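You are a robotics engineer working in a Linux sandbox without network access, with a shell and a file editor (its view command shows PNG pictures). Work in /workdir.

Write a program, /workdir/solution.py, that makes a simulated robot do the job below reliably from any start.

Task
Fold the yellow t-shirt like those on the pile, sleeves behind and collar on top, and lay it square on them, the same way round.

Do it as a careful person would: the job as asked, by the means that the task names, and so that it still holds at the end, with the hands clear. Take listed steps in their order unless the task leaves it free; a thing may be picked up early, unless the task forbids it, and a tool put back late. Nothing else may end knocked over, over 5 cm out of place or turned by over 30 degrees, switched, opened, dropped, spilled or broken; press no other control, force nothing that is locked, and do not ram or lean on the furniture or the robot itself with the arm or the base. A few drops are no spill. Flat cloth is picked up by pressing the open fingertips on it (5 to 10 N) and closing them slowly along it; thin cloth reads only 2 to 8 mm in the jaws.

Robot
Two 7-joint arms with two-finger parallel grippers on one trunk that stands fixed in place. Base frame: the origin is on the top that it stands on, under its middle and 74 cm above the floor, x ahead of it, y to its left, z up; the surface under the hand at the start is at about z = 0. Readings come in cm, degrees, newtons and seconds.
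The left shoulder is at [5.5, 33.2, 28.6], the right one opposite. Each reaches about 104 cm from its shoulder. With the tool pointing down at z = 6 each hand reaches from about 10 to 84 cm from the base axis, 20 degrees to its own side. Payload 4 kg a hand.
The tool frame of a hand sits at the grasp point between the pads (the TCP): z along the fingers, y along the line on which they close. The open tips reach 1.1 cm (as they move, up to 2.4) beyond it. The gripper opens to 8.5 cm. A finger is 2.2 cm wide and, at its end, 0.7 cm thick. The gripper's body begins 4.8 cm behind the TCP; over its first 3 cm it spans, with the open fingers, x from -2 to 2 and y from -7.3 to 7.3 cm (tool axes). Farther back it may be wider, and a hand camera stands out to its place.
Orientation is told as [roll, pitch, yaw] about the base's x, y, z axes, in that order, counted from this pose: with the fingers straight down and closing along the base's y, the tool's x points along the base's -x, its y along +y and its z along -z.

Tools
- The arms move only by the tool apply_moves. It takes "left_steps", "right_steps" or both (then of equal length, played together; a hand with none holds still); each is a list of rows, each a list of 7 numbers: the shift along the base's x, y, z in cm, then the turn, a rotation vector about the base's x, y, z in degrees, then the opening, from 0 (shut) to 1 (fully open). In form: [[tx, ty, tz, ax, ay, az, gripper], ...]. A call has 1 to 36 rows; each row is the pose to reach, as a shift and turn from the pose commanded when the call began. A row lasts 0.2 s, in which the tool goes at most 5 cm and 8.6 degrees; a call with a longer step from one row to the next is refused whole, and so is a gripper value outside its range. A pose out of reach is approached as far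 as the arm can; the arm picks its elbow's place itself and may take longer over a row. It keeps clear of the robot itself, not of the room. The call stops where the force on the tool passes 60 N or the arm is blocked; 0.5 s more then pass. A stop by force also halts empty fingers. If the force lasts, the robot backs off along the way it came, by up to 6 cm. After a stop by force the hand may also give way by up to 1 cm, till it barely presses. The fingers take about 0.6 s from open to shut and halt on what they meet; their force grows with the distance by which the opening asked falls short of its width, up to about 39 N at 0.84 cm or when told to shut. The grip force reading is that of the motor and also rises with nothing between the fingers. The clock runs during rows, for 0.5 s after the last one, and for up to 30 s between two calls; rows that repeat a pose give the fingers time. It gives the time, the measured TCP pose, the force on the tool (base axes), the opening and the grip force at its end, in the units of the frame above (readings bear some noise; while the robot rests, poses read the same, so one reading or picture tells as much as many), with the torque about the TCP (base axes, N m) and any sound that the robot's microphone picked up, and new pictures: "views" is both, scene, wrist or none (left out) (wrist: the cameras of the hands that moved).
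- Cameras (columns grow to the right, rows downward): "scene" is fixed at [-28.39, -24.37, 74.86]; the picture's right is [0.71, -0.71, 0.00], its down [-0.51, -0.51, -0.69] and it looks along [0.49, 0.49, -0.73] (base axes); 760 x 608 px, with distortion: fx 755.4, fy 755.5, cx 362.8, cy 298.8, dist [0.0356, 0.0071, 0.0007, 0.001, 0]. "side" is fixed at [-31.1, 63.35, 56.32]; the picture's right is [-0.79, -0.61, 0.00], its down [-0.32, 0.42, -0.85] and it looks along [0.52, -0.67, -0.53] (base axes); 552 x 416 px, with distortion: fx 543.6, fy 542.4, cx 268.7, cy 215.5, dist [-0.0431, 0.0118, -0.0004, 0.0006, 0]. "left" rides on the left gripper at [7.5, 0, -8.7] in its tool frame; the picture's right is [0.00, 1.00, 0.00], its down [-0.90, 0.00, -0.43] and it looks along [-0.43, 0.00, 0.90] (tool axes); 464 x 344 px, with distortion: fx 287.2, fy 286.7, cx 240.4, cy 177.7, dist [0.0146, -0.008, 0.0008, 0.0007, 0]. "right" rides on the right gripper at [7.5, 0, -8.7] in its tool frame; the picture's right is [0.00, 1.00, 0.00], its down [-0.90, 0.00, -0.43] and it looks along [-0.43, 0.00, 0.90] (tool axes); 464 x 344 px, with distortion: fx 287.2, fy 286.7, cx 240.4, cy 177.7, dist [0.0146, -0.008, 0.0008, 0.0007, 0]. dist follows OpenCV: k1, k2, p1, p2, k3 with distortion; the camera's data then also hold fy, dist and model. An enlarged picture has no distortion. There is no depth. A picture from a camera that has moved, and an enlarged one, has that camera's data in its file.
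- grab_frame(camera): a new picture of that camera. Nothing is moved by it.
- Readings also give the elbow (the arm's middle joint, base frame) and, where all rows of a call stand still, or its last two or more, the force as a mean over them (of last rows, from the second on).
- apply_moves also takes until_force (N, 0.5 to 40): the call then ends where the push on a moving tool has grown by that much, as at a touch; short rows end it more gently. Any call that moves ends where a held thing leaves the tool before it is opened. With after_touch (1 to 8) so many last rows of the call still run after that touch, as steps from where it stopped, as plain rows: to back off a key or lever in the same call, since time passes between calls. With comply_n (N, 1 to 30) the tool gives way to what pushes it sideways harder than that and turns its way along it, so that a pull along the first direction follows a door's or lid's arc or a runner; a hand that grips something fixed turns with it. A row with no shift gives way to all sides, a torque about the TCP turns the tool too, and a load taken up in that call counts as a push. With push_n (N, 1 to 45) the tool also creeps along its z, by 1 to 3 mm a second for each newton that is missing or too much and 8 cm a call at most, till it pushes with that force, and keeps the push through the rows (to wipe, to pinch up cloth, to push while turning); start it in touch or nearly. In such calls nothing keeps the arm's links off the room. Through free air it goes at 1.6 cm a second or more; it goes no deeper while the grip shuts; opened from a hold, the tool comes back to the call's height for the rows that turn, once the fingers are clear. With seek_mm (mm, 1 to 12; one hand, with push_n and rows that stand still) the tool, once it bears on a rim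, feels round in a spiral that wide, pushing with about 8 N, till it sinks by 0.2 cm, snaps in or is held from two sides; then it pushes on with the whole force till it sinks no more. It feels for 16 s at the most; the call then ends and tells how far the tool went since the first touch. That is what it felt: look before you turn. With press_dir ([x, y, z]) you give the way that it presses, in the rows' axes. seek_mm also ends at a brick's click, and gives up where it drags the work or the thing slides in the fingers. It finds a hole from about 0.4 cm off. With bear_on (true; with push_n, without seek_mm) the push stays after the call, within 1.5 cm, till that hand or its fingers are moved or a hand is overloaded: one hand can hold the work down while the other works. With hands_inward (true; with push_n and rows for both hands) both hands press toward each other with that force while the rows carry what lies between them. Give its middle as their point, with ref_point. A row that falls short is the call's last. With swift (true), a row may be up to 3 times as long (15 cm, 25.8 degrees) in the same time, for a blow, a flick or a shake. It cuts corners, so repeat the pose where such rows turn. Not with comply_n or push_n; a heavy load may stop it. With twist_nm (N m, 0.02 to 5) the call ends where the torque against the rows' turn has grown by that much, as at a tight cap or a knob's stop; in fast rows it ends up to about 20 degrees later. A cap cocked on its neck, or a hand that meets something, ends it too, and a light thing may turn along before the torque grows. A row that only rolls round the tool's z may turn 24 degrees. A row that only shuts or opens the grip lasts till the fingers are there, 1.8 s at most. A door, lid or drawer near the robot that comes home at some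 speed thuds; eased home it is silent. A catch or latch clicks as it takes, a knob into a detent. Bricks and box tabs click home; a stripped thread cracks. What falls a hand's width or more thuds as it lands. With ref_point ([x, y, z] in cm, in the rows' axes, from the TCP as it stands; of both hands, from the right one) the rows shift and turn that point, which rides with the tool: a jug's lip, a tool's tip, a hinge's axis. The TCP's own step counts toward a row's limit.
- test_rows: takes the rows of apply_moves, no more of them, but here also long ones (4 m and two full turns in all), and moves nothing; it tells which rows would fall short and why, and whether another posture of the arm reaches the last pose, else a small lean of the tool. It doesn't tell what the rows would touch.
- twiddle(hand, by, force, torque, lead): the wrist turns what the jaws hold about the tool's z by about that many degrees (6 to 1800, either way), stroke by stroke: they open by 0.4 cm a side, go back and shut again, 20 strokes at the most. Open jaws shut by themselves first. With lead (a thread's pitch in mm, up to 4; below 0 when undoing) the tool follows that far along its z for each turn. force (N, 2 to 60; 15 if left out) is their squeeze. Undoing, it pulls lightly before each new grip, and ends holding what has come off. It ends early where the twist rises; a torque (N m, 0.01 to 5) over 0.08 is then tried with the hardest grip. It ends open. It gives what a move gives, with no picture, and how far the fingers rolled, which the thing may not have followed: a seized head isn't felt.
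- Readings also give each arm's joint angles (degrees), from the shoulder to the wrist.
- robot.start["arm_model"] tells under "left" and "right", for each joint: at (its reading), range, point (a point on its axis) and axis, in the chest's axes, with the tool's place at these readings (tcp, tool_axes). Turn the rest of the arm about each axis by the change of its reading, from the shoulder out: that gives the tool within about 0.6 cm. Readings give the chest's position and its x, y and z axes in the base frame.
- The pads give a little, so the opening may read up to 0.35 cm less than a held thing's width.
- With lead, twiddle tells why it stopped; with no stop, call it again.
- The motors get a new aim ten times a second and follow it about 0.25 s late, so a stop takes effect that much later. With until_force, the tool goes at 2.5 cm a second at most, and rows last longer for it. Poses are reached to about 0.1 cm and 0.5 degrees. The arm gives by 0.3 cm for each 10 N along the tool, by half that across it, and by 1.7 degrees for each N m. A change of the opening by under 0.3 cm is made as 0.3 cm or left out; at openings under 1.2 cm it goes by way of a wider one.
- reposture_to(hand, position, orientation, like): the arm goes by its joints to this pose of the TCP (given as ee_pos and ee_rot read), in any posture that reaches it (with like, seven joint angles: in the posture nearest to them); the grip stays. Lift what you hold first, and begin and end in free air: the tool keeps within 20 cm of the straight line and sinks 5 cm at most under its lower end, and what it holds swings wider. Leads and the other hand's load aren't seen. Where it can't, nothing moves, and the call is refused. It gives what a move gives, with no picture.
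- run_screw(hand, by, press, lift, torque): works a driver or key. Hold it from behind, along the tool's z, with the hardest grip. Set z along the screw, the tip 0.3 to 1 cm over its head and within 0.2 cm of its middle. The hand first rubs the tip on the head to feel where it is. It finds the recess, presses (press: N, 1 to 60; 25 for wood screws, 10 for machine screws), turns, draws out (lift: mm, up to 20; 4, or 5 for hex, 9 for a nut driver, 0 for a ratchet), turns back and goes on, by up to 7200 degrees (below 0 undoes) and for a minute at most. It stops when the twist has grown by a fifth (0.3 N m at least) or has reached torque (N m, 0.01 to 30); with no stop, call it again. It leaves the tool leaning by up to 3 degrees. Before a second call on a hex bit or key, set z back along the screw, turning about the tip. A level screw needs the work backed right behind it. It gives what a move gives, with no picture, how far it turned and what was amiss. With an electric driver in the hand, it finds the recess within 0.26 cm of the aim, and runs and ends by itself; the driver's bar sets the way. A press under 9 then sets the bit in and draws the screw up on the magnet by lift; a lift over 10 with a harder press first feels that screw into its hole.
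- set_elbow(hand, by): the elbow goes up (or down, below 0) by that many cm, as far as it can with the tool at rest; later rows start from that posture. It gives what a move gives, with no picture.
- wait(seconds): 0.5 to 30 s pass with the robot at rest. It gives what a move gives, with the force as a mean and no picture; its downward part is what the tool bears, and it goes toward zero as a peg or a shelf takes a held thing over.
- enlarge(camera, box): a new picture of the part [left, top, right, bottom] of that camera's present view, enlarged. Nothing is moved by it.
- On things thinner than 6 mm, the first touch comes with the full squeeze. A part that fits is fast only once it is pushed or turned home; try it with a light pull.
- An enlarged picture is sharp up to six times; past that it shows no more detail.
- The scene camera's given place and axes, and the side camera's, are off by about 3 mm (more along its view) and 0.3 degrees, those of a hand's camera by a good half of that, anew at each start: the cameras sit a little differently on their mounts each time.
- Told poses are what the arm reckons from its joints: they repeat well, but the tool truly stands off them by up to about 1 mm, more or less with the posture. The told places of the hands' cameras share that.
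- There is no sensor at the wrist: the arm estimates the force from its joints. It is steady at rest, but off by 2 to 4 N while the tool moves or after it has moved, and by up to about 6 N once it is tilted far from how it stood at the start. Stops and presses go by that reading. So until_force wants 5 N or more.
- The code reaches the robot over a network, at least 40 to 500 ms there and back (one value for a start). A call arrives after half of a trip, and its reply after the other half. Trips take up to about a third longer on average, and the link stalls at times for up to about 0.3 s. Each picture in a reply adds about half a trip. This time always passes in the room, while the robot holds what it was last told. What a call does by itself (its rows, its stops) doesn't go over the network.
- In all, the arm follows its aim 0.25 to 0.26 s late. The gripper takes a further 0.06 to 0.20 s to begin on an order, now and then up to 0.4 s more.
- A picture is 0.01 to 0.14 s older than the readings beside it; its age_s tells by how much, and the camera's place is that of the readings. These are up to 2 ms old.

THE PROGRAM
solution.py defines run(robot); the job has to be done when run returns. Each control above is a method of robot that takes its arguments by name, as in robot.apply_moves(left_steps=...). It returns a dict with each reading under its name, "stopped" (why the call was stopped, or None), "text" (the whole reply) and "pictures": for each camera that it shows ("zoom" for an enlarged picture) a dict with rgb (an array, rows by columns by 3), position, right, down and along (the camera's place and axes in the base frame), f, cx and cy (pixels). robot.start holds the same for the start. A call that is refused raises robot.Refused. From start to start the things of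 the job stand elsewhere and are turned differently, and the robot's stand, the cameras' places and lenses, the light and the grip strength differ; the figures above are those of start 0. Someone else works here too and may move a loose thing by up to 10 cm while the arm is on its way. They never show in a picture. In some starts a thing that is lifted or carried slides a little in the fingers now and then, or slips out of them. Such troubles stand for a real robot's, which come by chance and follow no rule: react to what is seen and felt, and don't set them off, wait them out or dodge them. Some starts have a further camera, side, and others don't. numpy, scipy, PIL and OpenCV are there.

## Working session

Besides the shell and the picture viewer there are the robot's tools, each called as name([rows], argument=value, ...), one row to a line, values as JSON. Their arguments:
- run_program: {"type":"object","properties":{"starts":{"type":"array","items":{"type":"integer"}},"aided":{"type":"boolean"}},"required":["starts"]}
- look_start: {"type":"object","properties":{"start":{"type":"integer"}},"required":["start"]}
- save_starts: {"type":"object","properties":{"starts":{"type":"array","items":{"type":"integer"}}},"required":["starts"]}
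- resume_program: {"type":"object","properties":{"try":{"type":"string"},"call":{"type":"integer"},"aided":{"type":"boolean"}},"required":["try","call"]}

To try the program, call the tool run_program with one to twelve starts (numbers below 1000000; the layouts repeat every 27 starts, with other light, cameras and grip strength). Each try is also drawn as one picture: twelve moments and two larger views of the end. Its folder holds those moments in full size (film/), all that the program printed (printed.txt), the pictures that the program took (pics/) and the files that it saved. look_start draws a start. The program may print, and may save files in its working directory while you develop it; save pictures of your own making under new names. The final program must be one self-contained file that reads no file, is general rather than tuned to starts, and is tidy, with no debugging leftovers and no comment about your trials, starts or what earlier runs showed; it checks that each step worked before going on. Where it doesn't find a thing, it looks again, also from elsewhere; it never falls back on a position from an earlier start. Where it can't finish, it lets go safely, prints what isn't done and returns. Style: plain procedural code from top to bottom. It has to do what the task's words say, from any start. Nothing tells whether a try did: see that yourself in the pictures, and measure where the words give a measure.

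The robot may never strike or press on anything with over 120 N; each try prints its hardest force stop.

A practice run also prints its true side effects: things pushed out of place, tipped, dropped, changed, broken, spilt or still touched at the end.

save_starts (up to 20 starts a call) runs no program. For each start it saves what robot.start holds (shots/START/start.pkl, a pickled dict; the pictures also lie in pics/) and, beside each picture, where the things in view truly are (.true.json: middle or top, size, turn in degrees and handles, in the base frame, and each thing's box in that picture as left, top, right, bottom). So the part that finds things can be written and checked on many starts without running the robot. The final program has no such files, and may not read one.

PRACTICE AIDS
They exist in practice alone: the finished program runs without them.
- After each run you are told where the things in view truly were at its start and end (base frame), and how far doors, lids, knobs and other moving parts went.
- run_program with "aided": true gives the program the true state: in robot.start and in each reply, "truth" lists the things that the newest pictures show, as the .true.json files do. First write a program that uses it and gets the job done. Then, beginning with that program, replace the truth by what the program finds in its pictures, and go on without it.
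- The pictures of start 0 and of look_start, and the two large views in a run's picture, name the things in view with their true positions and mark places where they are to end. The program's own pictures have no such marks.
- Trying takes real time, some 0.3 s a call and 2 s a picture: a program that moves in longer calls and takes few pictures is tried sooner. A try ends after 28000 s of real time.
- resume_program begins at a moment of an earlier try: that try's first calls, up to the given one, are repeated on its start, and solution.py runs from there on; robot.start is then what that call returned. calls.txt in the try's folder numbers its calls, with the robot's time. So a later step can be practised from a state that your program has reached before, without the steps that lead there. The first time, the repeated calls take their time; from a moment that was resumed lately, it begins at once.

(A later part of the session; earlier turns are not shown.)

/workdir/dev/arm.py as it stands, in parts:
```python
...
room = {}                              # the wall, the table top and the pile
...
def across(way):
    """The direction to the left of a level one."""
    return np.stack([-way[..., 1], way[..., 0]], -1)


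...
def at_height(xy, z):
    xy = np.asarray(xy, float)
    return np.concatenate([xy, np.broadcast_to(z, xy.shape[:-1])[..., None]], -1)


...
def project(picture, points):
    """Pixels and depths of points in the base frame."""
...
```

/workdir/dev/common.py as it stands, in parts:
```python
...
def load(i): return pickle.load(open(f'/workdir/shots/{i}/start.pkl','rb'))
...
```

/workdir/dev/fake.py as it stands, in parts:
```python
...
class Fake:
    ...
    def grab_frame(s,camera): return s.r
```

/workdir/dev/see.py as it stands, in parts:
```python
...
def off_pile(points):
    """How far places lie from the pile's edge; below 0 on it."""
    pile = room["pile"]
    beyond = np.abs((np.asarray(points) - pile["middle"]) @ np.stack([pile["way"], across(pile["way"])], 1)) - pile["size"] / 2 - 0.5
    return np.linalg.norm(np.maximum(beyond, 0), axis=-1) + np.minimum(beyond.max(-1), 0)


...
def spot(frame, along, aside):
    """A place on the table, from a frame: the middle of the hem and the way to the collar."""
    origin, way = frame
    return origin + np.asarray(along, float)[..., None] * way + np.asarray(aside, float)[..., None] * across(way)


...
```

run_program(starts=[54,82,56,85,60,90,61,91,72,104,66,103], aided=true)

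```text
start 54: the program ran to its end; ended at 224 s after 66 calls; force stops 0; side effects: pressed on the robot itself with the arm or base; picture: runs/014_start54/film.png
truly, at the start (base frame, cm): yellow t-shirt middle [-14.4, 10.9, 2.3], its own corners (two of the hem, then the upper outer ends) [[-19.4, 3.3, 0.2], [-10.3, 4.0, 1.5], [-4.3, 8.4, 1.1], [-23.9, 15.8, 0.1]], the middle of its top edge [-4.3, 16.0, 1.4], 24% lying open; folded white t-shirt middle [24.2, -2.7, 3.0], turned -53.0 degrees; folded teal t-shirt middle [24.3, -2.1, 1.0], turned -55.0 degrees
truly, at the end (base frame, cm): yellow t-shirt middle [-22.8, 18.9, 2.4], its own corners (two of the hem, then the upper outer ends) [[-25.0, 5.0, 0.2], [-17.1, 11.3, 0.2], [-24.6, 13.5, 6.3], [-29.5, 30.8, 0.2]], the middle of its top edge [-12.3, 16.0, 0.2], 28% lying open; folded white t-shirt middle [24.2, -2.7, 3.0], turned -53.0 degrees; folded teal t-shirt middle [24.3, -2.1, 1.0], turned -55.0 degrees
Not done: the arm was stopped on its way

start 82: the program ran to its end; ended at 126 s after 32 calls; force stops 0; side effects: grey lamp is still touched; picture: runs/014_start82/film.png
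truly, at the start (base frame, cm): yellow t-shirt middle [-18.1, 10.8, 2.3], its own corners (two of the hem, then the upper outer ends) [[-22.9, 3.1, 0.2], [-13.8, 4.0, 1.5], [-7.9, 8.7, 1.1], [-27.8, 15.4, 0.1]], the middle of its top edge [-8.2, 16.2, 1.4], 24% lying open; folded white t-shirt middle [22.4, -3.3, 3.0], turned -63.0 degrees; folded teal t-shirt middle [22.4, -2.9, 1.0], turned -66.0 degrees
truly, at the end (base frame, cm): yellow t-shirt middle [-18.1, 10.8, 2.3], its own corners (two of the hem, then the upper outer ends) [[-22.9, 3.1, 0.2], [-13.8, 4.0, 1.5], [-7.9, 8.7, 1.1], [-27.8, 15.4, 0.1]], the middle of its top edge [-8.2, 16.2, 1.4], 24% lying open; folded white t-shirt middle [22.4, -3.3, 3.0], turned -63.0 degrees; folded teal t-shirt middle [22.4, -2.9, 1.0], turned -66.0 degrees
Not done: the arm was stopped on its way

start 56: the program ran to its end; ended at 509 s after 148 calls; force stops 0; side effects: none; picture: runs/014_start56/film.png
truly, at the start (base frame, cm): yellow t-shirt middle [12.6, -12.8, 2.3], its own corners (two of the hem, then the upper outer ends) [[6.7, -19.7, 0.2], [15.9, -20.2, 1.5], [22.4, -16.4, 1.1], [3.7, -6.8, 0.1]], the middle of its top edge [23.1, -8.9, 1.4], 24% lying open; folded white t-shirt middle [41.9, -21.6, 3.0], turned -34.0 degrees; folded teal t-shirt middle [41.5, -20.6, 1.0], turned -37.0 degrees
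truly, at the end (base frame, cm): yellow t-shirt middle [41.9, -21.8, 5.7], its own corners (two of the hem, then the upper outer ends) [[41.7, -12.9, 5.2], [50.7, -18.2, 4.9], [40.4, -17.0, 5.1], [47.3, -22.4, 6.6]], the middle of its top edge [48.1, -14.3, 5.1], 26% lying open; folded white t-shirt middle [41.9, -21.6, 3.0], turned -34.0 degrees; folded teal t-shirt middle [41.6, -20.6, 1.0], turned -37.0 degrees

start 85: the program ran to its end; ended at 340 s after 104 calls; force stops 0; side effects: none; picture: runs/014_start85/film.png
truly, at the start (base frame, cm): yellow t-shirt middle [10.9, -12.7, 2.3], its own corners (two of the hem, then the upper outer ends) [[5.4, -20.0, 0.2], [14.5, -19.9, 1.5], [20.8, -15.8, 1.1], [1.7, -7.2, 0.1]], the middle of its top edge [21.2, -8.3, 1.4], 24% lying open; folded white t-shirt middle [43.1, -23.8, 3.0], turned -11.0 degrees; folded teal t-shirt middle [42.8, -23.5, 1.0], turned -13.0 degrees
truly, at the end (base frame, cm): yellow t-shirt middle [33.2, 0.0, 0.4], its own corners (two of the hem, then the upper outer ends) [[31.7, -21.8, 0.4], [10.3, -6.4, 0.8], [22.0, 22.2, 0.3], [54.7, -7.0, 0.9]], the middle of its top edge [42.9, 12.3, 0.3], 91% lying open; folded white t-shirt middle [40.5, -23.0, 3.0], turned -25.0 degrees; folded teal t-shirt middle [40.6, -22.7, 1.0], turned -24.0 degrees
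Not done: a side isn't folded in

start 60: the program ran to its end; ended at 201 s after 56 calls; force stops 0; side effects: none; picture: runs/014_start60/film.png
truly, at the start (base frame, cm): yellow t-shirt middle [9.9, -13.3, 2.3], its own corners (two of the hem, then the upper outer ends) [[5.0, -21.0, 0.2], [14.1, -20.2, 1.5], [20.1, -15.7, 1.1], [0.3, -8.6, 0.1]], the middle of its top edge [19.9, -8.1, 1.4], 24% lying open; folded white t-shirt middle [41.2, -22.5, 3.0], turned -26.0 degrees; folded teal t-shirt middle [40.6, -21.5, 1.0], turned -29.0 degrees
truly, at the end (base frame, cm): yellow t-shirt middle [30.6, 6.0, 0.6], its own corners (two of the hem, then the upper outer ends) [[33.4, -16.6, 0.9], [10.0, -0.5, 0.6], [17.9, 25.3, 0.6], [50.9, -2.0, 0.4]], the middle of its top edge [29.4, 6.4, 0.6], 71% lying open; folded white t-shirt middle [41.2, -22.5, 3.0], turned -26.0 degrees; folded teal t-shirt middle [40.6, -21.5, 1.0], turned -29.0 degrees
Not done: the hands can't reach

start 90: the program ran to its end; ended at 203 s after 48 calls; force stops 0; side effects: none; picture: runs/014_start90/film.png
truly, at the start (base frame, cm): yellow t-shirt middle [8.5, -14.7, 2.3], its own corners (two of the hem, then the upper outer ends) [[3.9, -22.5, 0.2], [12.9, -21.4, 1.5], [18.7, -16.6, 1.1], [-1.4, -10.4, 0.1]], the middle of its top edge [18.2, -9.1, 1.4], 24% lying open; folded white t-shirt middle [43.6, -20.8, 3.0], turned -31.0 degrees; folded teal t-shirt middle [43.2, -19.8, 1.0], turned -34.0 degrees
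truly, at the end (base frame, cm): yellow t-shirt middle [31.0, 6.1, 0.7], its own corners (two of the hem, then the upper outer ends) [[34.6, -16.1, 0.2], [12.4, -0.7, 0.4], [17.0, 25.1, 1.7], [50.8, -2.5, 0.8]], the middle of its top edge [29.4, 6.3, 0.6], 68% lying open; folded teal t-shirt middle [43.2, -19.8, 1.0], turned -34.0 degrees; folded white t-shirt middle [43.6, -20.8, 3.0], turned -31.0 degrees
Not done: the hands can't reach

start 61: the program ran to its end; ended at 420 s after 125 calls; force stops 0; side effects: none; picture: runs/014_start61/film.png
truly, at the start (base frame, cm): yellow t-shirt middle [13.1, 14.3, 2.3], its own corners (two of the hem, then the upper outer ends) [[4.1, 13.2, 0.2], [10.5, 6.7, 1.5], [17.9, 5.1, 1.1], [10.5, 24.7, 0.1]], the middle of its top edge [23.5, 10.0, 1.4], 24% lying open; folded white t-shirt middle [28.7, -22.3, 3.0], turned -103.0 degrees; folded teal t-shirt middle [29.1, -21.9, 1.0], turned -106.0 degrees
truly, at the end (base frame, cm): yellow t-shirt middle [28.0, -22.6, 5.5], its own corners (two of the hem, then the upper outer ends) [[37.2, -16.6, 4.8], [32.9, -27.6, 4.9], [31.5, -19.5, 6.8], [33.0, -23.4, 5.3]], the middle of its top edge [37.9, -27.3, 4.2], 29% lying open; folded white t-shirt middle [28.7, -22.3, 3.0], turned -103.0 degrees; folded teal t-shirt middle [29.1, -21.9, 1.0], turned -106.0 degrees

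start 91: the program ran to its end; ended at 327 s after 108 calls; force stops 0; side effects: none; picture: runs/014_start91/film.png
truly, at the start (base frame, cm): yellow t-shirt middle [12.3, 15.6, 2.3], its own corners (two of the hem, then the upper outer ends) [[3.3, 14.3, 0.2], [9.9, 7.9, 1.5], [17.3, 6.4, 1.1], [9.5, 26.0, 0.1]], the middle of its top edge [22.8, 11.5, 1.4], 24% lying open; folded white t-shirt middle [28.9, -18.3, 3.0], turned -102.0 degrees; folded teal t-shirt middle [29.4, -17.9, 1.0], turned -104.0 degrees
truly, at the end (base frame, cm): yellow t-shirt middle [27.6, -18.6, 5.4], its own corners (two of the hem, then the upper outer ends) [[37.0, -15.0, 4.6], [31.8, -27.8, 5.0], [32.5, -15.6, 6.0], [30.1, -22.3, 4.8]], the middle of its top edge [38.3, -20.4, 4.2], 30% lying open; folded white t-shirt middle [28.9, -18.3, 3.0], turned -101.0 degrees; folded teal t-shirt middle [29.4, -17.9, 1.0], turned -104.0 degrees

start 72: the program ran to its end; ended at 535 s after 153 calls; force stops 0; side effects: none; picture: runs/014_start72/film.png
truly, at the start (base frame, cm): yellow t-shirt middle [-6.9, -15.1, 2.3], its own corners (two of the hem, then the upper outer ends) [[2.1, -14.6, 0.2], [-3.8, -7.7, 1.5], [-11.0, -5.5, 1.1], [-5.2, -25.7, 0.1]], the middle of its top edge [-17.0, -10.0, 1.4], 24% lying open
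truly, at the end (base frame, cm): yellow t-shirt middle [-18.1, -19.2, 0.5], its own corners (two of the hem, then the upper outer ends) [[-28.8, -38.0, 0.7], [-36.5, -25.9, 1.7], [-9.1, -16.3, 1.8], [-0.4, -30.3, 0.8]], the middle of its top edge [-5.6, -7.4, 0.2], 73% lying open; folded white t-shirt middle [-18.7, 25.5, 3.0], turned 90.0 degrees; folded teal t-shirt middle [-19.3, 24.9, 1.0], turned 88.0 degrees
Not done: the hands can't reach

start 104: the program ran to its end; ended at 207 s after 51 calls; force stops 1, the hardest at 60 N; side effects: none; picture: runs/014_start104/film.png
truly, at the start (base frame, cm): yellow t-shirt middle [-10.7, -12.5, 2.3], its own corners (two of the hem, then the upper outer ends) [[-1.7, -11.5, 0.2], [-8.0, -4.9, 1.5], [-15.3, -3.2, 1.1], [-8.2, -23.0, 0.1]], the middle of its top edge [-21.0, -8.1, 1.4], 24% lying open
truly, at the end (base frame, cm): yellow t-shirt middle [-17.6, -27.7, 0.7], its own corners (two of the hem, then the upper outer ends) [[-39.4, -30.8, 0.9], [-24.0, -9.6, 0.2], [1.0, -12.8, 1.2], [-21.9, -50.1, 0.2]], the middle of its top edge [-17.7, -27.1, 0.6], 70% lying open
Not done: the arm was stopped on its way

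start 66: the program ran to its end; ended at 193 s after 56 calls; force stops 1, the hardest at 116 N; side effects: none; picture: runs/014_start66/film.png
truly, at the start (base frame, cm): yellow t-shirt middle [12.7, -13.3, 2.3], its own corners (two of the hem, then the upper outer ends) [[7.2, -20.6, 0.2], [16.3, -20.5, 1.5], [22.6, -16.4, 1.1], [3.4, -7.9, 0.1]], the middle of its top edge [23.0, -8.9, 1.4], 24% lying open; folded white t-shirt middle [36.6, -18.2, 3.0], turned -77.0 degrees; folded teal t-shirt middle [36.4, -17.8, 1.0], turned -80.0 degrees
truly, at the end (base frame, cm): yellow t-shirt middle [-29.6, 46.0, 1.6], its own corners (two of the hem, then the upper outer ends) [[-43.4, 43.9, 0.2], [-35.7, 41.9, 0.2], [-34.4, 35.7, 1.5], [-23.0, 55.0, 0.1]], the middle of its top edge [-26.2, 35.1, 2.4], 27% lying open
Not done: the arm was stopped on its way

start 103: the program ran to its end; ended at 80 s after 27 calls; force stops 0; side effects: none; picture: runs/014_start103/film.png
truly, at the start (base frame, cm): yellow t-shirt middle [13.5, -12.7, 2.3], its own corners (two of the hem, then the upper outer ends) [[22.0, -9.5, 0.2], [14.2, -4.6, 1.5], [6.7, -4.8, 1.1], [18.4, -22.2, 0.1]], the middle of its top edge [2.4, -10.9, 1.4], 24% lying open
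truly, at the end (base frame, cm): yellow t-shirt middle [13.5, -12.7, 2.3], its own corners (two of the hem, then the upper outer ends) [[22.0, -9.5, 0.2], [14.2, -4.6, 1.5], [6.7, -4.8, 1.1], [18.4, -22.2, 0.1]], the middle of its top edge [2.4, -10.9, 1.4], 24% lying open; folded white t-shirt middle [-11.2, 23.0, 3.0], turned 88.0 degrees; folded teal t-shirt middle [-11.8, 22.5, 1.0], turned 86.0 degrees
Not done: there is no room to spread the shirt
```

```bash
cd /workdir; for s in 54 82 104 66; do echo "#### $s"; grep -E 'survey|place|pile \[' runs/014_start$s/log.txt | cut -c1-170; grep -v '  own' runs/014_start$s/log.txt | tail -9 | cut -c1-230; tail -2 runs/014_start$s/calls.txt | cut -c1-400; done
```

```text
#### 54
[68s t=59.8] survey 45 42.5 [65. 18.] [-15.  10.] [23. -5.] 
[128s t=107.5] pile [24.3 -3.1] 37.0 [18.8 17.3] 4.0 ([24.2, -2.7, 3.0], 37.0) 
[669s t=107.5] place [-27.  21.] 128 [6, 5, 9, 1, 5] 
[969s t=202.3] hop [ 1. -1.  3.  0. -2. -1.  1.] 51 
[972s t=205.5] hop [-0.  0. -0. -0. -0.  0.  0.] 51 
[977s t=209.5] hop [ 2. -0.  3.  0. -0. -0.  0.] 64 
[981s t=212.5] hop [ 0. -0.  1. -0. -0.  0.  0.] 40 
[984s t=214.9] hop [ 1. -0.  1. -0. -0. -0.  0.] 29 
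[987s t=217.4] hop [-1.  0. -2. -0.  2.  0. -2.] 28 
[992s t=222.1] hop [-1. -0.  0.  0. -1.  0.  1.] 74 
[995s t=224.0] hop [ -7. -10. -13.  19.  -6.  24.  20.] 31 STOP stopped (right hand): the arm was blocked (hand on something outside); the commanded pose is now the measured one
[995s t=224.0] TROUBLE the arm was stopped on its way 
64 222.1 s reposture_to
65 224.0 s reposture_to
#### 82
[70s t=61.1] survey 45 45.0 [71. 23.] [-18.  10.] [21. -6.] 
[96s t=84.2] pile [21.6 -3.5] 26.3 [17.5 17.2] 3.97 ([22.4, -3.3, 3.0], 27.0) 
[644s t=84.2] place [-27.  21.] 128 [6, 5, 9, 2, 5] 
     right [21.75, -3.55, 5.67] [-0.3, 0.0, -61.7] F [-0.2, 1.1, 0.9] open 6.8 [60, 29, -2, 126, 1, 24, 55]
[95s t=84.2] move True 
     right [21.72, -3.61, 12.57] [-0.1, 0.1, -62.0] F [1.7, 0.4, -1.2] open 8.52 [59, 20, -3, 122, 1, 38, 55]
[96s t=84.2] pile [21.6 -3.5] 26.3 [17.5 17.2] 3.97 ([22.4, -3.3, 3.0], 27.0) 
[644s t=84.2] place [-27.  21.] 128 [6, 5, 9, 2, 5] 
[674s t=118.1] hop [ 68.  18. -10.  -0.  61.  29. -51.] 48 
[678s t=121.5] hop [ 0. -0. -1.  0.  0. -0. -0.] 56 
[682s t=125.8] hop [ -8.   3.  11.   5. -20.  15.  11.] 56 STOP stopped (left hand): the arm was blocked (hand on something outside); the commanded pose is now the measured one
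[682s t=125.8] TROUBLE the arm was stopped on its way 
31 121.5 s reposture_to
32 125.8 s reposture_to
#### 104
[67s t=60.1] survey -179 54.0 [53. 20.] [-10. -12.] [-21.  14.] 
[95s t=86.4] pile [-21.3  13.9] -159.2 [18.6 17. ] 4.02 ([-21.5, 13.6, 3.0], 201.0) 
[652s t=86.4] place [-25. -23.] -30 [10, 7, 10, 6, 13] 
[915s t=178.7] hop [-3. -0. -1. -0. -3.  1.  3.] 61 
[922s t=186.3] hop [  53.   30.  -17.   -0. -109.  -96.  130.] 46 
[927s t=190.4] hop [-0. -0. -0.  0.  1. -0. -1.] 61 
[932s t=194.3] hop [-2. -0.  0.  0. -3. -1.  2.] 61 
[935s t=198.2] hop [ 1. -0.  1.  1. -1. -1.  0.] 66 
[940s t=201.5] hop [-3. -2. -6. -0.  4. -3. -2.] 50 
[943s t=204.6] hop [-2.  0. -4. -0.  2. -0. -2.] 50 
[945s t=206.9] hop [-1.  1.  1.  6. -4. -0.  2.] 30 STOP stopped (left hand): the force on the tool passed its limit at 60 N (the readings are from after the stop); the commande
[945s t=206.9] TROUBLE the arm was stopped on its way 
50 204.6 s reposture_to
51 206.9 s reposture_to
#### 66
[55s t=45.5] survey 44 44.5 [99. 31.] [ 12. -14.] [ 36. -19.] 
[84s t=67.9] pile [ 36.1 -18.2] 12.5 [18.1 17.1] 3.92 ([36.6, -18.2, 3.0], 13.0) 
[421s t=67.9] place [-23.  41.] 120 [23, 10, 25, 6, 30] 
[726s t=178.2] hop [-1.  0. -3. -1.  3.  0. -1.] 3 
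[727s t=178.2] REFUSED left 4 1 
[727s t=178.2] REFUSED left 4 2 
[729s t=180.2] hop [-1.  0. -3. -1.  3.  0. -1.] 3 
[729s t=180.2] REFUSED left 4 2 
[733s t=184.6] hop [ 45.  23. -21.  -1.  50.  32. -43.] 59 
[737s t=188.4] hop [  7.   4. -26.  -2.  39.   4. -11.] 63 
[743s t=192.4] hop [ 13.   2. -15. -10.  -1.   7.  12.] 53 STOP stopped (left hand): the force on the tool passed its limit at 116 N (the readings are from after the stop); the command
[743s t=192.4] TROUBLE the arm was stopped on its way 
49 188.4 s reposture_to
50 192.4 s reposture_to
```

View /workdir/runs/014_start82/film.png

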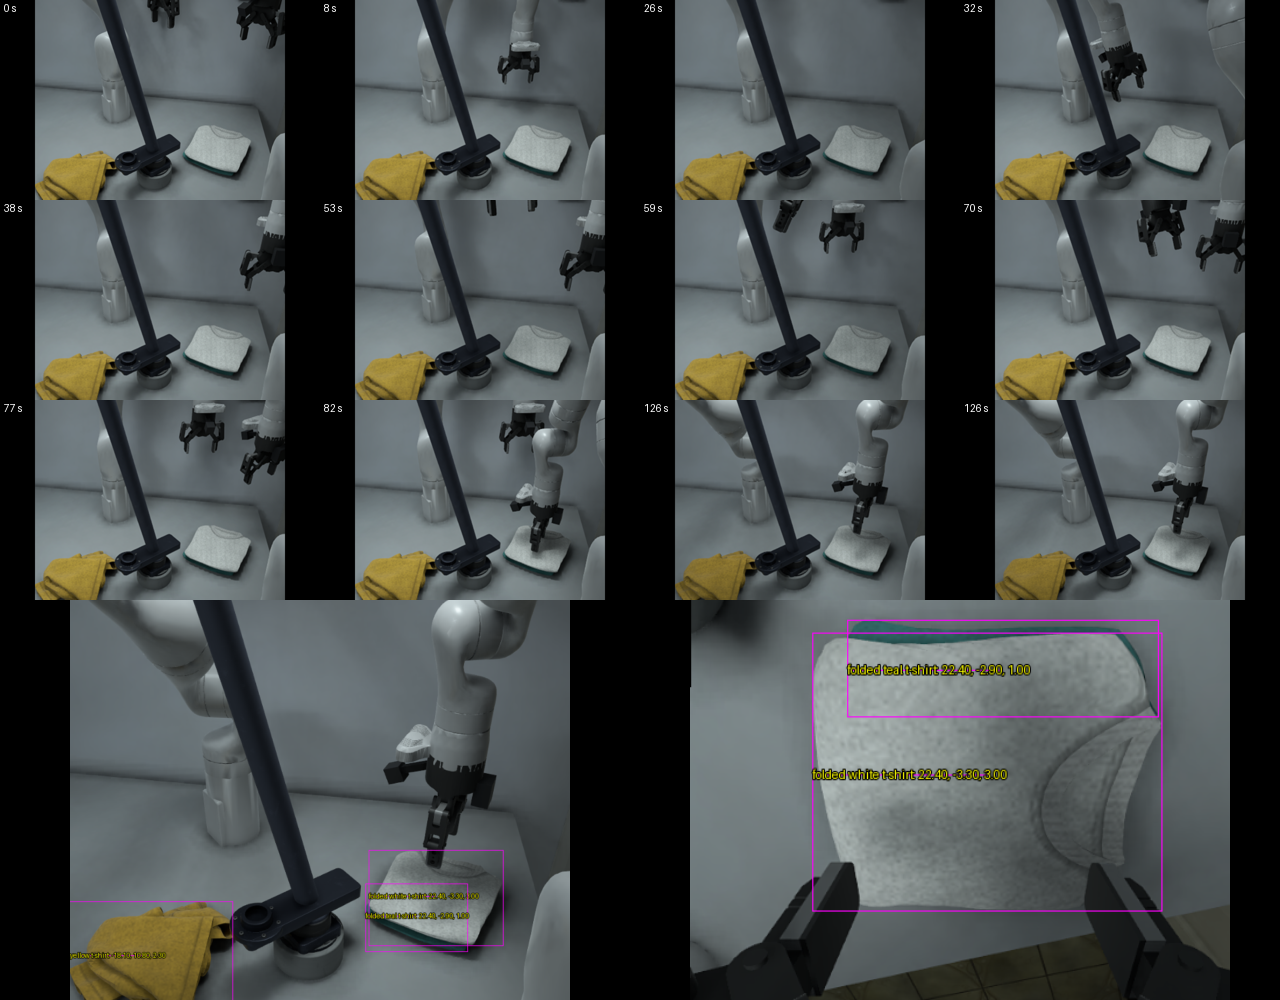

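```bash
cd /workdir; ls runs/014_start82 runs/014_start82/pics; grep -il lamp -r shots runs --include=*.json --include=*.txt | head; python - <<'E'
import glob,cv2,numpy as np,json
ims=[]
for s in (82,54,66):
    fs=[f for f in sorted(glob.glob(f'runs/014_start{s}/pics/*_left.png')+glob.glob(f'runs/014_start{s}/pics/*_right.png')) if int(f.split('/')[-1][:3])>0][:4]
    r=[]
    for f in fs:
        im=cv2.imread(f); j=json.load(open(f.replace('.png','.json'))); cv2.putText(im,f"{s} {np.round(j['position']).astype(int).tolist()} {np.round(j['along'],1).tolist()}",(3,14),0,0.45,(0,0,255),1); r.append(cv2.resize(im,(400,297)))
    ims.append(np.hstack(r))
cv2.imwrite('dev/v.png',np.vstack(ims))
E
```

```text
runs/014_start82:
calls.txt
film
film.png
log.txt
pics
printed.txt
solution.py

runs/014_start82/pics:
000_left.json
000_left.png
000_right.json
000_right.png
000_scene.json
000_scene.png
000_side.json
000_side.png
006_right.json
006_right.png
010_left.json
010_left.png
020_left.json
020_left.png
027_right.json
027_right.png
033_left.json
033_left.png
```

View /workdir/dev/v.png

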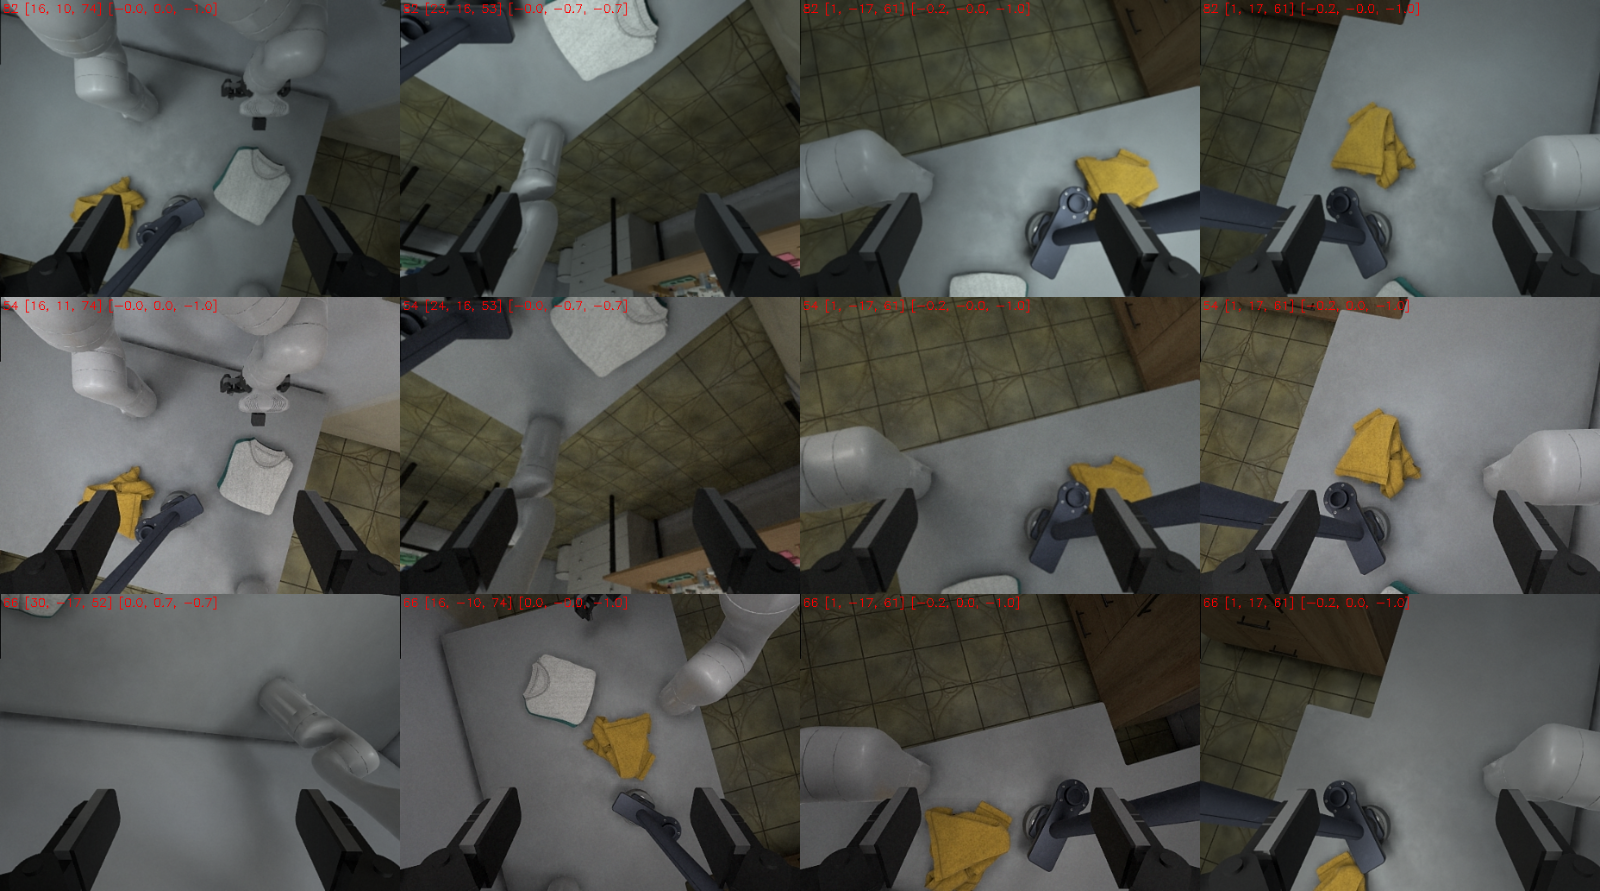

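```bash
cd /workdir; cat > solution.py <<'E'
def run(robot):
    r=robot.start
    for h in ('left','right'): print(h,r[h+'_ee_pos'],r[h+'_ee_rot'],r[h+'_joint angles'],r[h+'_elbow'],r[h+'_contact_force'])
    for c in ('left','right','scene'): robot.grab_frame(camera=c)
E
ls runs/014_start82/film; cat runs/014_start82/calls.txt | head -3
```

```text
00_0s.png
01_8s.png
02_26s.png
03_32s.png
04_38s.png
05_53s.png
06_59s.png
07_70s.png
08_77s.png
09_82s.png
10_126s.png
11_126s.png
1 3.8 s reposture_to
2 7.8 s reposture_to
3 13.5 s reposture_to
```

resume_program(try="014_start82", call=32)

```text
start 82: the program ran to its end; ended at 127 s after 3 calls; force stops 0; side effects: grey lamp is still touched; picture: runs/015_start82/film.png
truly, at the start (base frame, cm): yellow t-shirt middle [-18.1, 10.8, 2.3], its own corners (two of the hem, then the upper outer ends) [[-22.9, 3.1, 0.2], [-13.8, 4.0, 1.5], [-7.9, 8.7, 1.1], [-27.8, 15.4, 0.1]], the middle of its top edge [-8.2, 16.2, 1.4], 24% lying open; folded white t-shirt middle [22.4, -3.3, 3.0], turned -63.0 degrees; folded teal t-shirt middle [22.4, -2.9, 1.0], turned -66.0 degrees
truly, at the end (base frame, cm): yellow t-shirt middle [-18.1, 10.8, 2.3], its own corners (two of the hem, then the upper outer ends) [[-22.9, 3.1, 0.2], [-13.8, 4.0, 1.5], [-7.9, 8.7, 1.1], [-27.8, 15.4, 0.1]], the middle of its top edge [-8.2, 16.2, 1.4], 24% lying open; folded white t-shirt middle [22.4, -3.3, 3.0], turned -63.0 degrees; folded teal t-shirt middle [22.4, -2.9, 1.0], turned -66.0 degrees
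left [-6.62, 37.64, 98.0] [-127.6, 26.5, 109.9] [-50.1, -52.0, 38.4, 63.9, -51.8, 64.4, 96.6] [-15.58, 8.19, 54.78] [-5.8, -6.3, -10.7]
right [21.71, -3.6, 12.54] [-0.2, 0.0, -62.0] [59.4, 19.6, -2.7, 122.4, 1.3, 38.2, 55.1] [13.6, -21.19, 68.2] [1.6, 0.3, -1.2]
```

resume_program(try="014_start66", call=50)

```text
start 66: the program ran to its end; ended at 195 s after 3 calls; force stops 1, the hardest at 108 N; side effects: none; picture: runs/016_start66/film.png
truly, at the start (base frame, cm): yellow t-shirt middle [12.7, -13.3, 2.3], its own corners (two of the hem, then the upper outer ends) [[7.2, -20.6, 0.2], [16.3, -20.5, 1.5], [22.6, -16.4, 1.1], [3.4, -7.9, 0.1]], the middle of its top edge [23.0, -8.9, 1.4], 24% lying open; folded white t-shirt middle [36.6, -18.2, 3.0], turned -77.0 degrees; folded teal t-shirt middle [36.4, -17.8, 1.0], turned -80.0 degrees
truly, at the end (base frame, cm): yellow t-shirt middle [-29.6, 46.0, 1.6], its own corners (two of the hem, then the upper outer ends) [[-43.4, 43.9, 0.2], [-35.7, 41.9, 0.2], [-34.4, 35.7, 1.5], [-23.0, 55.0, 0.1]], the middle of its top edge [-26.2, 35.1, 2.4], 27% lying open
left [1.6, 6.58, 113.34] [-152.6, 51.9, -0.6] [-26.3, -21.7, -61.1, -0.5, 10.1, 69.7, -0.2] [-8.8, 26.61, 67.5] [-21.8, -1.5, 61.4]
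right [-33.41, 34.85, 11.2] [0.1, 19.9, -108.0] [130.2, 74.2, 31.5, 16.4, -14.9, 78.9, -51.0] [-19.7, -1.6, 39.7] [-1.0, -1.5, 0.6]
```

resume_program(try="014_start104", call=51)

```text
start 104: the program ran to its end; ended at 208 s after 3 calls; force stops 1, the hardest at 60 N; side effects: none; picture: runs/017_start104/film.png
truly, at the start (base frame, cm): yellow t-shirt middle [-10.7, -12.5, 2.3], its own corners (two of the hem, then the upper outer ends) [[-1.7, -11.5, 0.2], [-8.0, -4.9, 1.5], [-15.3, -3.2, 1.1], [-8.2, -23.0, 0.1]], the middle of its top edge [-21.0, -8.1, 1.4], 24% lying open
truly, at the end (base frame, cm): yellow t-shirt middle [-17.6, -27.7, 0.7], its own corners (two of the hem, then the upper outer ends) [[-39.4, -30.8, 0.9], [-24.0, -9.6, 0.2], [1.0, -12.8, 1.2], [-21.9, -50.1, 0.2]], the middle of its top edge [-17.7, -27.1, 0.6], 70% lying open
left [-27.09, 15.08, 94.35] [-81.1, 31.4, -54.6] [122.3, -9.5, -14.3, 34.5, -13.7, 72.4, 61.8] [10.3, 38.7, 70.11] [-4.3, -1.3, -2.1]
right [42.35, -12.03, 13.95] [-0.3, 0.1, 119.9] [30.6, 26.4, 1.0, 106.4, -0.4, 46.9, -89.6] [22.4, -23.89, 66.31] [1.2, -0.2, 0.5]
```

```bash
cd /workdir; python - <<'E'
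import glob,cv2,numpy as np,json
ims=[]
for d in sorted(glob.glob('runs/01[567]_*')):
    r=[]
    for c in ('left','right','scene'):
        f=sorted(glob.glob(f'{d}/pics/*_{c}.png'))[-1]; im=cv2.imread(f); j=json.load(open(f.replace('.png','.json'))); im=cv2.resize(im,(400,297)); cv2.putText(im,f"{d[-3:]} {np.round(j['position']).astype(int).tolist()} {np.round(j['along'],1).tolist()}",(3,14),0,0.45,(0,0,255),1); r.append(im)
    ims.append(np.hstack(r))
cv2.imwrite('dev/v.png',np.vstack(ims))
E
```

```text
(no output)
```

View /workdir/dev/v.png

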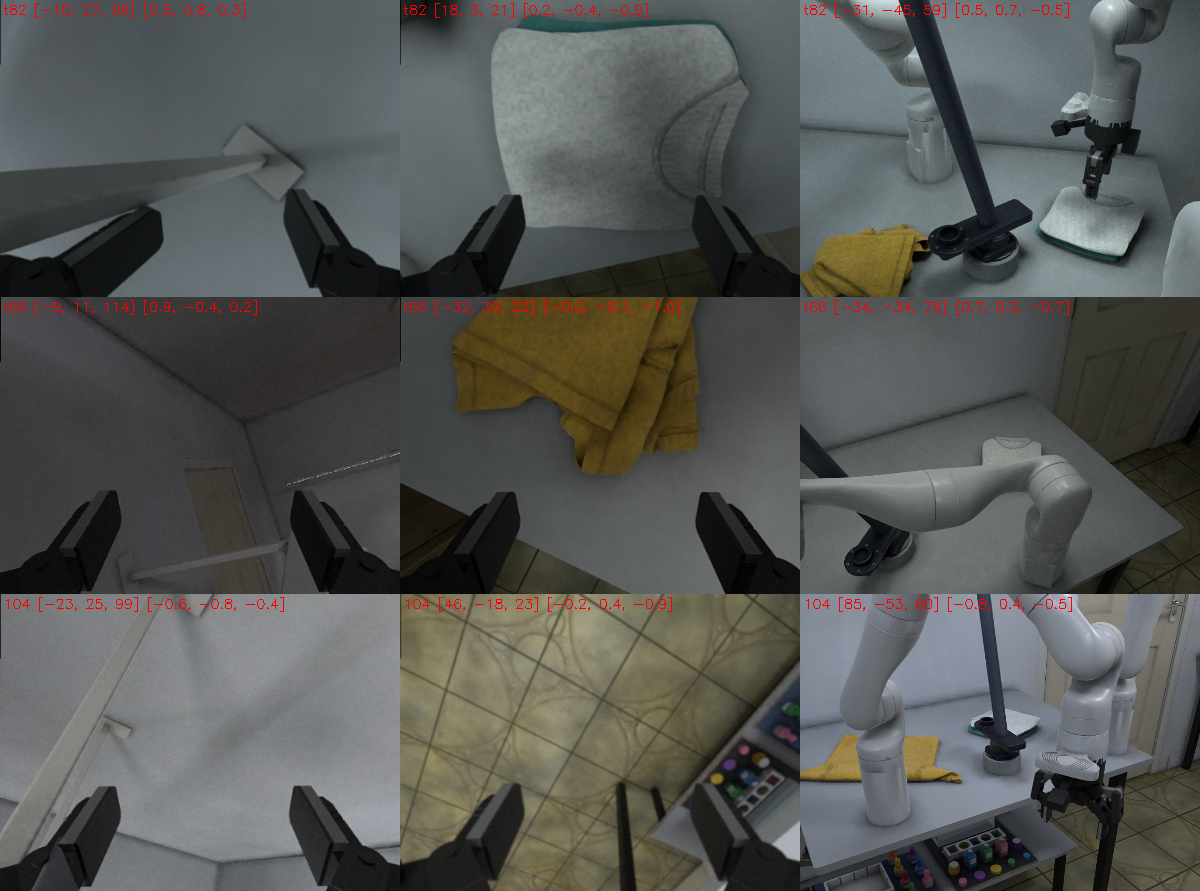

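```bash
cd /workdir; cat > dev/brief.py <<'E'
import sys,glob,re
ds=sorted(glob.glob('/workdir/runs/'+sys.argv[1]+'_start*'),key=lambda d:int(d.split('start')[-1])%27)
pat=sys.argv[2] if len(sys.argv)>2 and sys.argv[2] else r'place|slide plan|===|laid|size|stack|RESULT|TROUBLE|CRASH|carried False|reach |plan 1000'
for d in ds:
    s=d.split('start')[-1]
    if sys.argv[3:] and s not in sys.argv[3:]: continue
    L=open(d+'/log.txt').read().split('\n'); T=[l for l in L if l.startswith('[')]
    print('#',s,int(s)%27,T[-1].split(']')[0]+']',' | '.join(re.sub(r'\s+',' ',re.sub(r' \{.*','',l.split('] ',1)[1])).strip().replace('[ ','[').replace('. ',' ').replace('.]',']') for l in T if re.match(pat,l.split('] ',1)[1]) or re.search('size',l.split('] ',1)[1][:12]) and 'size' in pat))
E
python dev/brief.py 014 '' 54 56 85 60 90 61 91 72 104 66; cat > dev/states.py <<'E'
import sys,glob,re,pickle; sys.path.insert(0,'/workdir/dev')
from see import *
# each kept look of a run as a top view, collar way up:  run slice size px per_row [starts]
sel=eval('np.s_['+sys.argv[2]+']'); S=float(sys.argv[3]); px=int(sys.argv[4]); per=int(sys.argv[5]); rows=[]
ds=sorted(glob.glob('/workdir/runs/'+sys.argv[1]+'_start*'),key=lambda d:int(d.split('start')[-1])%27)
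if sys.argv[6:]: ds=[d for d in ds if d.split('start')[-1] in sys.argv[6:]]
for d in ds:
    fs=sorted(glob.glob(d+'/state*.pkl')); o=[]
    for f in (fs[sel] if isinstance(sel,slice) else [fs[i] for i in np.atleast_1d(sel) if -len(fs)<=i<len(fs)]):
        tag,sh,rm,Y,more=pickle.load(open(f,'rb')); room.update(rm); a=sh['way']; b=across(a); c=(sh['area'].min(0)+sh['area'].max(0))/2; p=rm['pile']
        if off_pile(c)<0: c=p['middle']
        g=np.linspace(S/2,-S/2,px); pl=c+g[:,None,None]*a+g[None,:,None]*b
        uv=project(sh['pictures'][0],at_height(pl,(off_pile(c)<0)*p['top']+sh['height']))[0].astype(np.float32); v=cv2.remap(sh['pictures'][0]['rgb'],uv,None,cv2.INTER_LINEAR).astype(float)
        v=np.clip(v*(215/max(1,np.percentile(v.max(2),95))),0,255).astype(np.uint8)
        to=lambda q:(np.stack([(q-c)@b,(q-c)@a],-1)*-px/S+px/2).astype(np.int32)
        cv2.polylines(v,[to(spot((p['middle'],p['way']),np.array([1,1,-1,-1])*p['size'][0]/2,np.array([1,-1,-1,1])*p['size'][1]/2))],True,(255,0,255),1)
        cv2.putText(v,d.split('start')[-1]+' '+f[-6:-4],(3,14),0,0.5,(255,0,0),1); o.append(v)
    if o: rows.append(o)
n=max(map(len,rows)); z=np.zeros((px,px,3),np.uint8); rows=[np.hstack(r+[z]*(n-len(r))) for r in rows]
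while len(rows)%per: rows.append(0*rows[0])
cv2.imwrite('/workdir/dev/v.png',np.vstack([np.hstack(rows[k:k+per]) for k in range(0,len(rows),per)])[...,::-1])
E
OMP_NUM_THREADS=1 python dev/states.py 014 : 54 170 1 54 56 85 60 61 91 72 66
```

```text
# 54 0 [995s t=224.0] place [-27 21] 128 [6, 5, 9, 1, 5] | reach 10.0 | === lay | TROUBLE the arm was stopped on its way
# 56 2 [2503s t=508.3] place [25 -3] 53 [12, 20, 8, 9, 7] | reach 27.9 | slide plan 23.0 3.3 [13 -14 0] [37 2 -180] 2.2 | reach 19.1 | === lay | laid 26.3 44.2 print 0.0 | === spread 26.2 12.3 | spread size [37.1 42.2] [36.18511337 11.49820925] | === smooth press | spread size [37.6 42.8] [39.80472661 15.0911254 ] | smooth size [37.6 42.8] | === side -1 [27.8 -20.7 1.9 -13 ] [8.8 8.2] | === side 1 [28.5 21.1 1.7 12.7] [8.9 8 ] | reach 8.4 | === half [37.6 15.9] [12.7 15.7 15.6 15.3 15.4 15.7 15.4 15.4 15.1 15.2 15.3] | carried False | stack [36.7 15.9] | reach 7.7 | === half [36.7 15.9] [13.2 15.6 15.1 15 15.3 15.4 15.6 15.3 15.2 14.9 14.7] | stack [18.8 15.9] | reach 37.6 | slide plan 8.6 4.7 [35 5 0] [23 -13 -180] 2.1 | reach 4.0 | === transfer [18.3 16.2] | RESULT [0.3 -0.3 0.2] [22.5 18.1]
# 85 4 [1427s t=339.9] place [25 -3] 53 [12, 19, 8, 9, 8] | reach 1000.0 | slide plan 23.0 3.5 [10 -13 0] [36 1 165] 1.0 | reach 19.2 | === lay | laid 26.5 44.7 print 0.16000000000000003 | === spread 26.1 12.0 | spread size [35.6 43.6] [36.36171746 9.61838223] | === smooth pinch | spread size [37.3 43.6] [40.58786044 15.3976109 ] | smooth size [37.3 43.6] | === side -1 [28.4 -21.3 2.1 -14.3] [8.8 8.2] | carried False | === side -1 [27.1 -21.4 2.1 -13.5] [8.8 8.2] | carried False | === side -1 [26.8 -21.1 2.2 -12.6] [8.8 8.2] | carried False | TROUBLE a side isn't folded in
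# 60 6 [1046s t=200.8] place [25 -3] 53 [13, 19, 8, 9, 7] | reach 29.3 | slide plan 23.2 2.9 [10 -14 0] [38 6 165] 0.9 | reach 20.0 | === lay | laid 27.7 43.0 print 0.04000000000000001 | === spread 27.0 12.2 | plan 1000.0 | TROUBLE the hands can't reach
# 61 7 [2052s t=419.6] place [29 5] 165 [3, 4, 6, 2, 6] | reach 18.5 | slide plan 6.6 1.8 [13 14 0] [19 14 -60] 2.5 | reach 5.7 | === lay | laid 26.0 43.3 print 0.08000000000000002 | === spread 25.4 13.8 | spread size [34.8 42.1] None | === smooth press | spread size [36.1 42.4] None | smooth size [36.1 42.4] | === side 1 [27.6 22.1 1.3 14.1] [8.8 8.2] | === side -1 [29.1 -20.2 1.5 -14.3] [9.3 8.6] | reach 5.2 | === half [36.1 16.6] [15.4 15.9 16.1 16.3 16.4 16.5 16.6 16.5 16.7 16.5 16.7] | stack [17.7 17.1] | reach 8.8 | === transfer [17.7 17.1] | RESULT [1.9 -1.3 -0.5] [21.9 20.9]
# 90 9 [960s t=202.5] place [25 -3] 53 [10, 19, 8, 9, 7] | reach 29.7 | slide plan 22.3 3.0 [8 -15 0] [38 7 165] 1.3 | reach 20.1 | === lay | laid 27.1 42.9 print 0.08000000000000002 | === spread 26.3 13.1 | plan 1000.0 | TROUBLE the hands can't reach
# 91 10 [1544s t=327.2] place [29 15] 142 [4, 4, 6, 7, 7] | reach 1000.0 | slide plan 6.5 1.8 [12 15 0] [18 19 -75] 2.0 | reach 5.0 | === lay | laid 27.6 43.7 print 0.08000000000000002 | === spread 26.5 12.1 | spread size [37.8 42.8] [13.02368524 25.38630731] | smooth size [37.8 42.8] | === side 1 [27.9 20.1 1.9 13.9] [8.8 8.2] | === side -1 [28.7 -22.2 1.5 -13.7] [9.2 8.3] | reach 6.8 | === half [38.1 16.6] [16.1 16.4 16.6 16.6 16.6 16.6 16.6 16.6 16.6 16.7 16.6] | stack [19.3 16.5] | reach 11.5 | === transfer [19.3 16.5] | RESULT [0.8 -0.4 -0.3] [22.2 21.5]
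# 66 12 [743s t=192.4] place [-23 41] 120 [23, 10, 25, 6, 30] | reach 1000.0 | slide plan 12.6 6.6 [12 -14 0] [-30 46 -90] 1.2 | reach 6.7 | === lay | TROUBLE the arm was stopped on its way
# 72 18 [2545s t=534.7] place [-21 -17] 38 [6, 8, 13, 10, 16] | reach 25.3 | slide plan 9.2 3.2 [-7 -15 0] [-19 -3 -15] 2.0 | reach 6.9 | === lay | laid 26.4 41.9 print 0.16000000000000003 | === spread 25.7 14.0 | spread size [36.7 42.3] [-4.36241202 -7.67471437] | smooth size [36.7 42.3] | === side 1 [28 20.8 1.5 14 ] [8.8 8.2] | === side -1 [27.5 -21.8 1.3 -13.7] [9.3 8.5] | plan 1000.0 | TROUBLE the hands can't reach
# 104 23 [945s t=206.9] place [-25 -23] -30 [10, 7, 10, 6, 13] | reach 15.2 | === lay | TROUBLE the arm was stopped on its way
```

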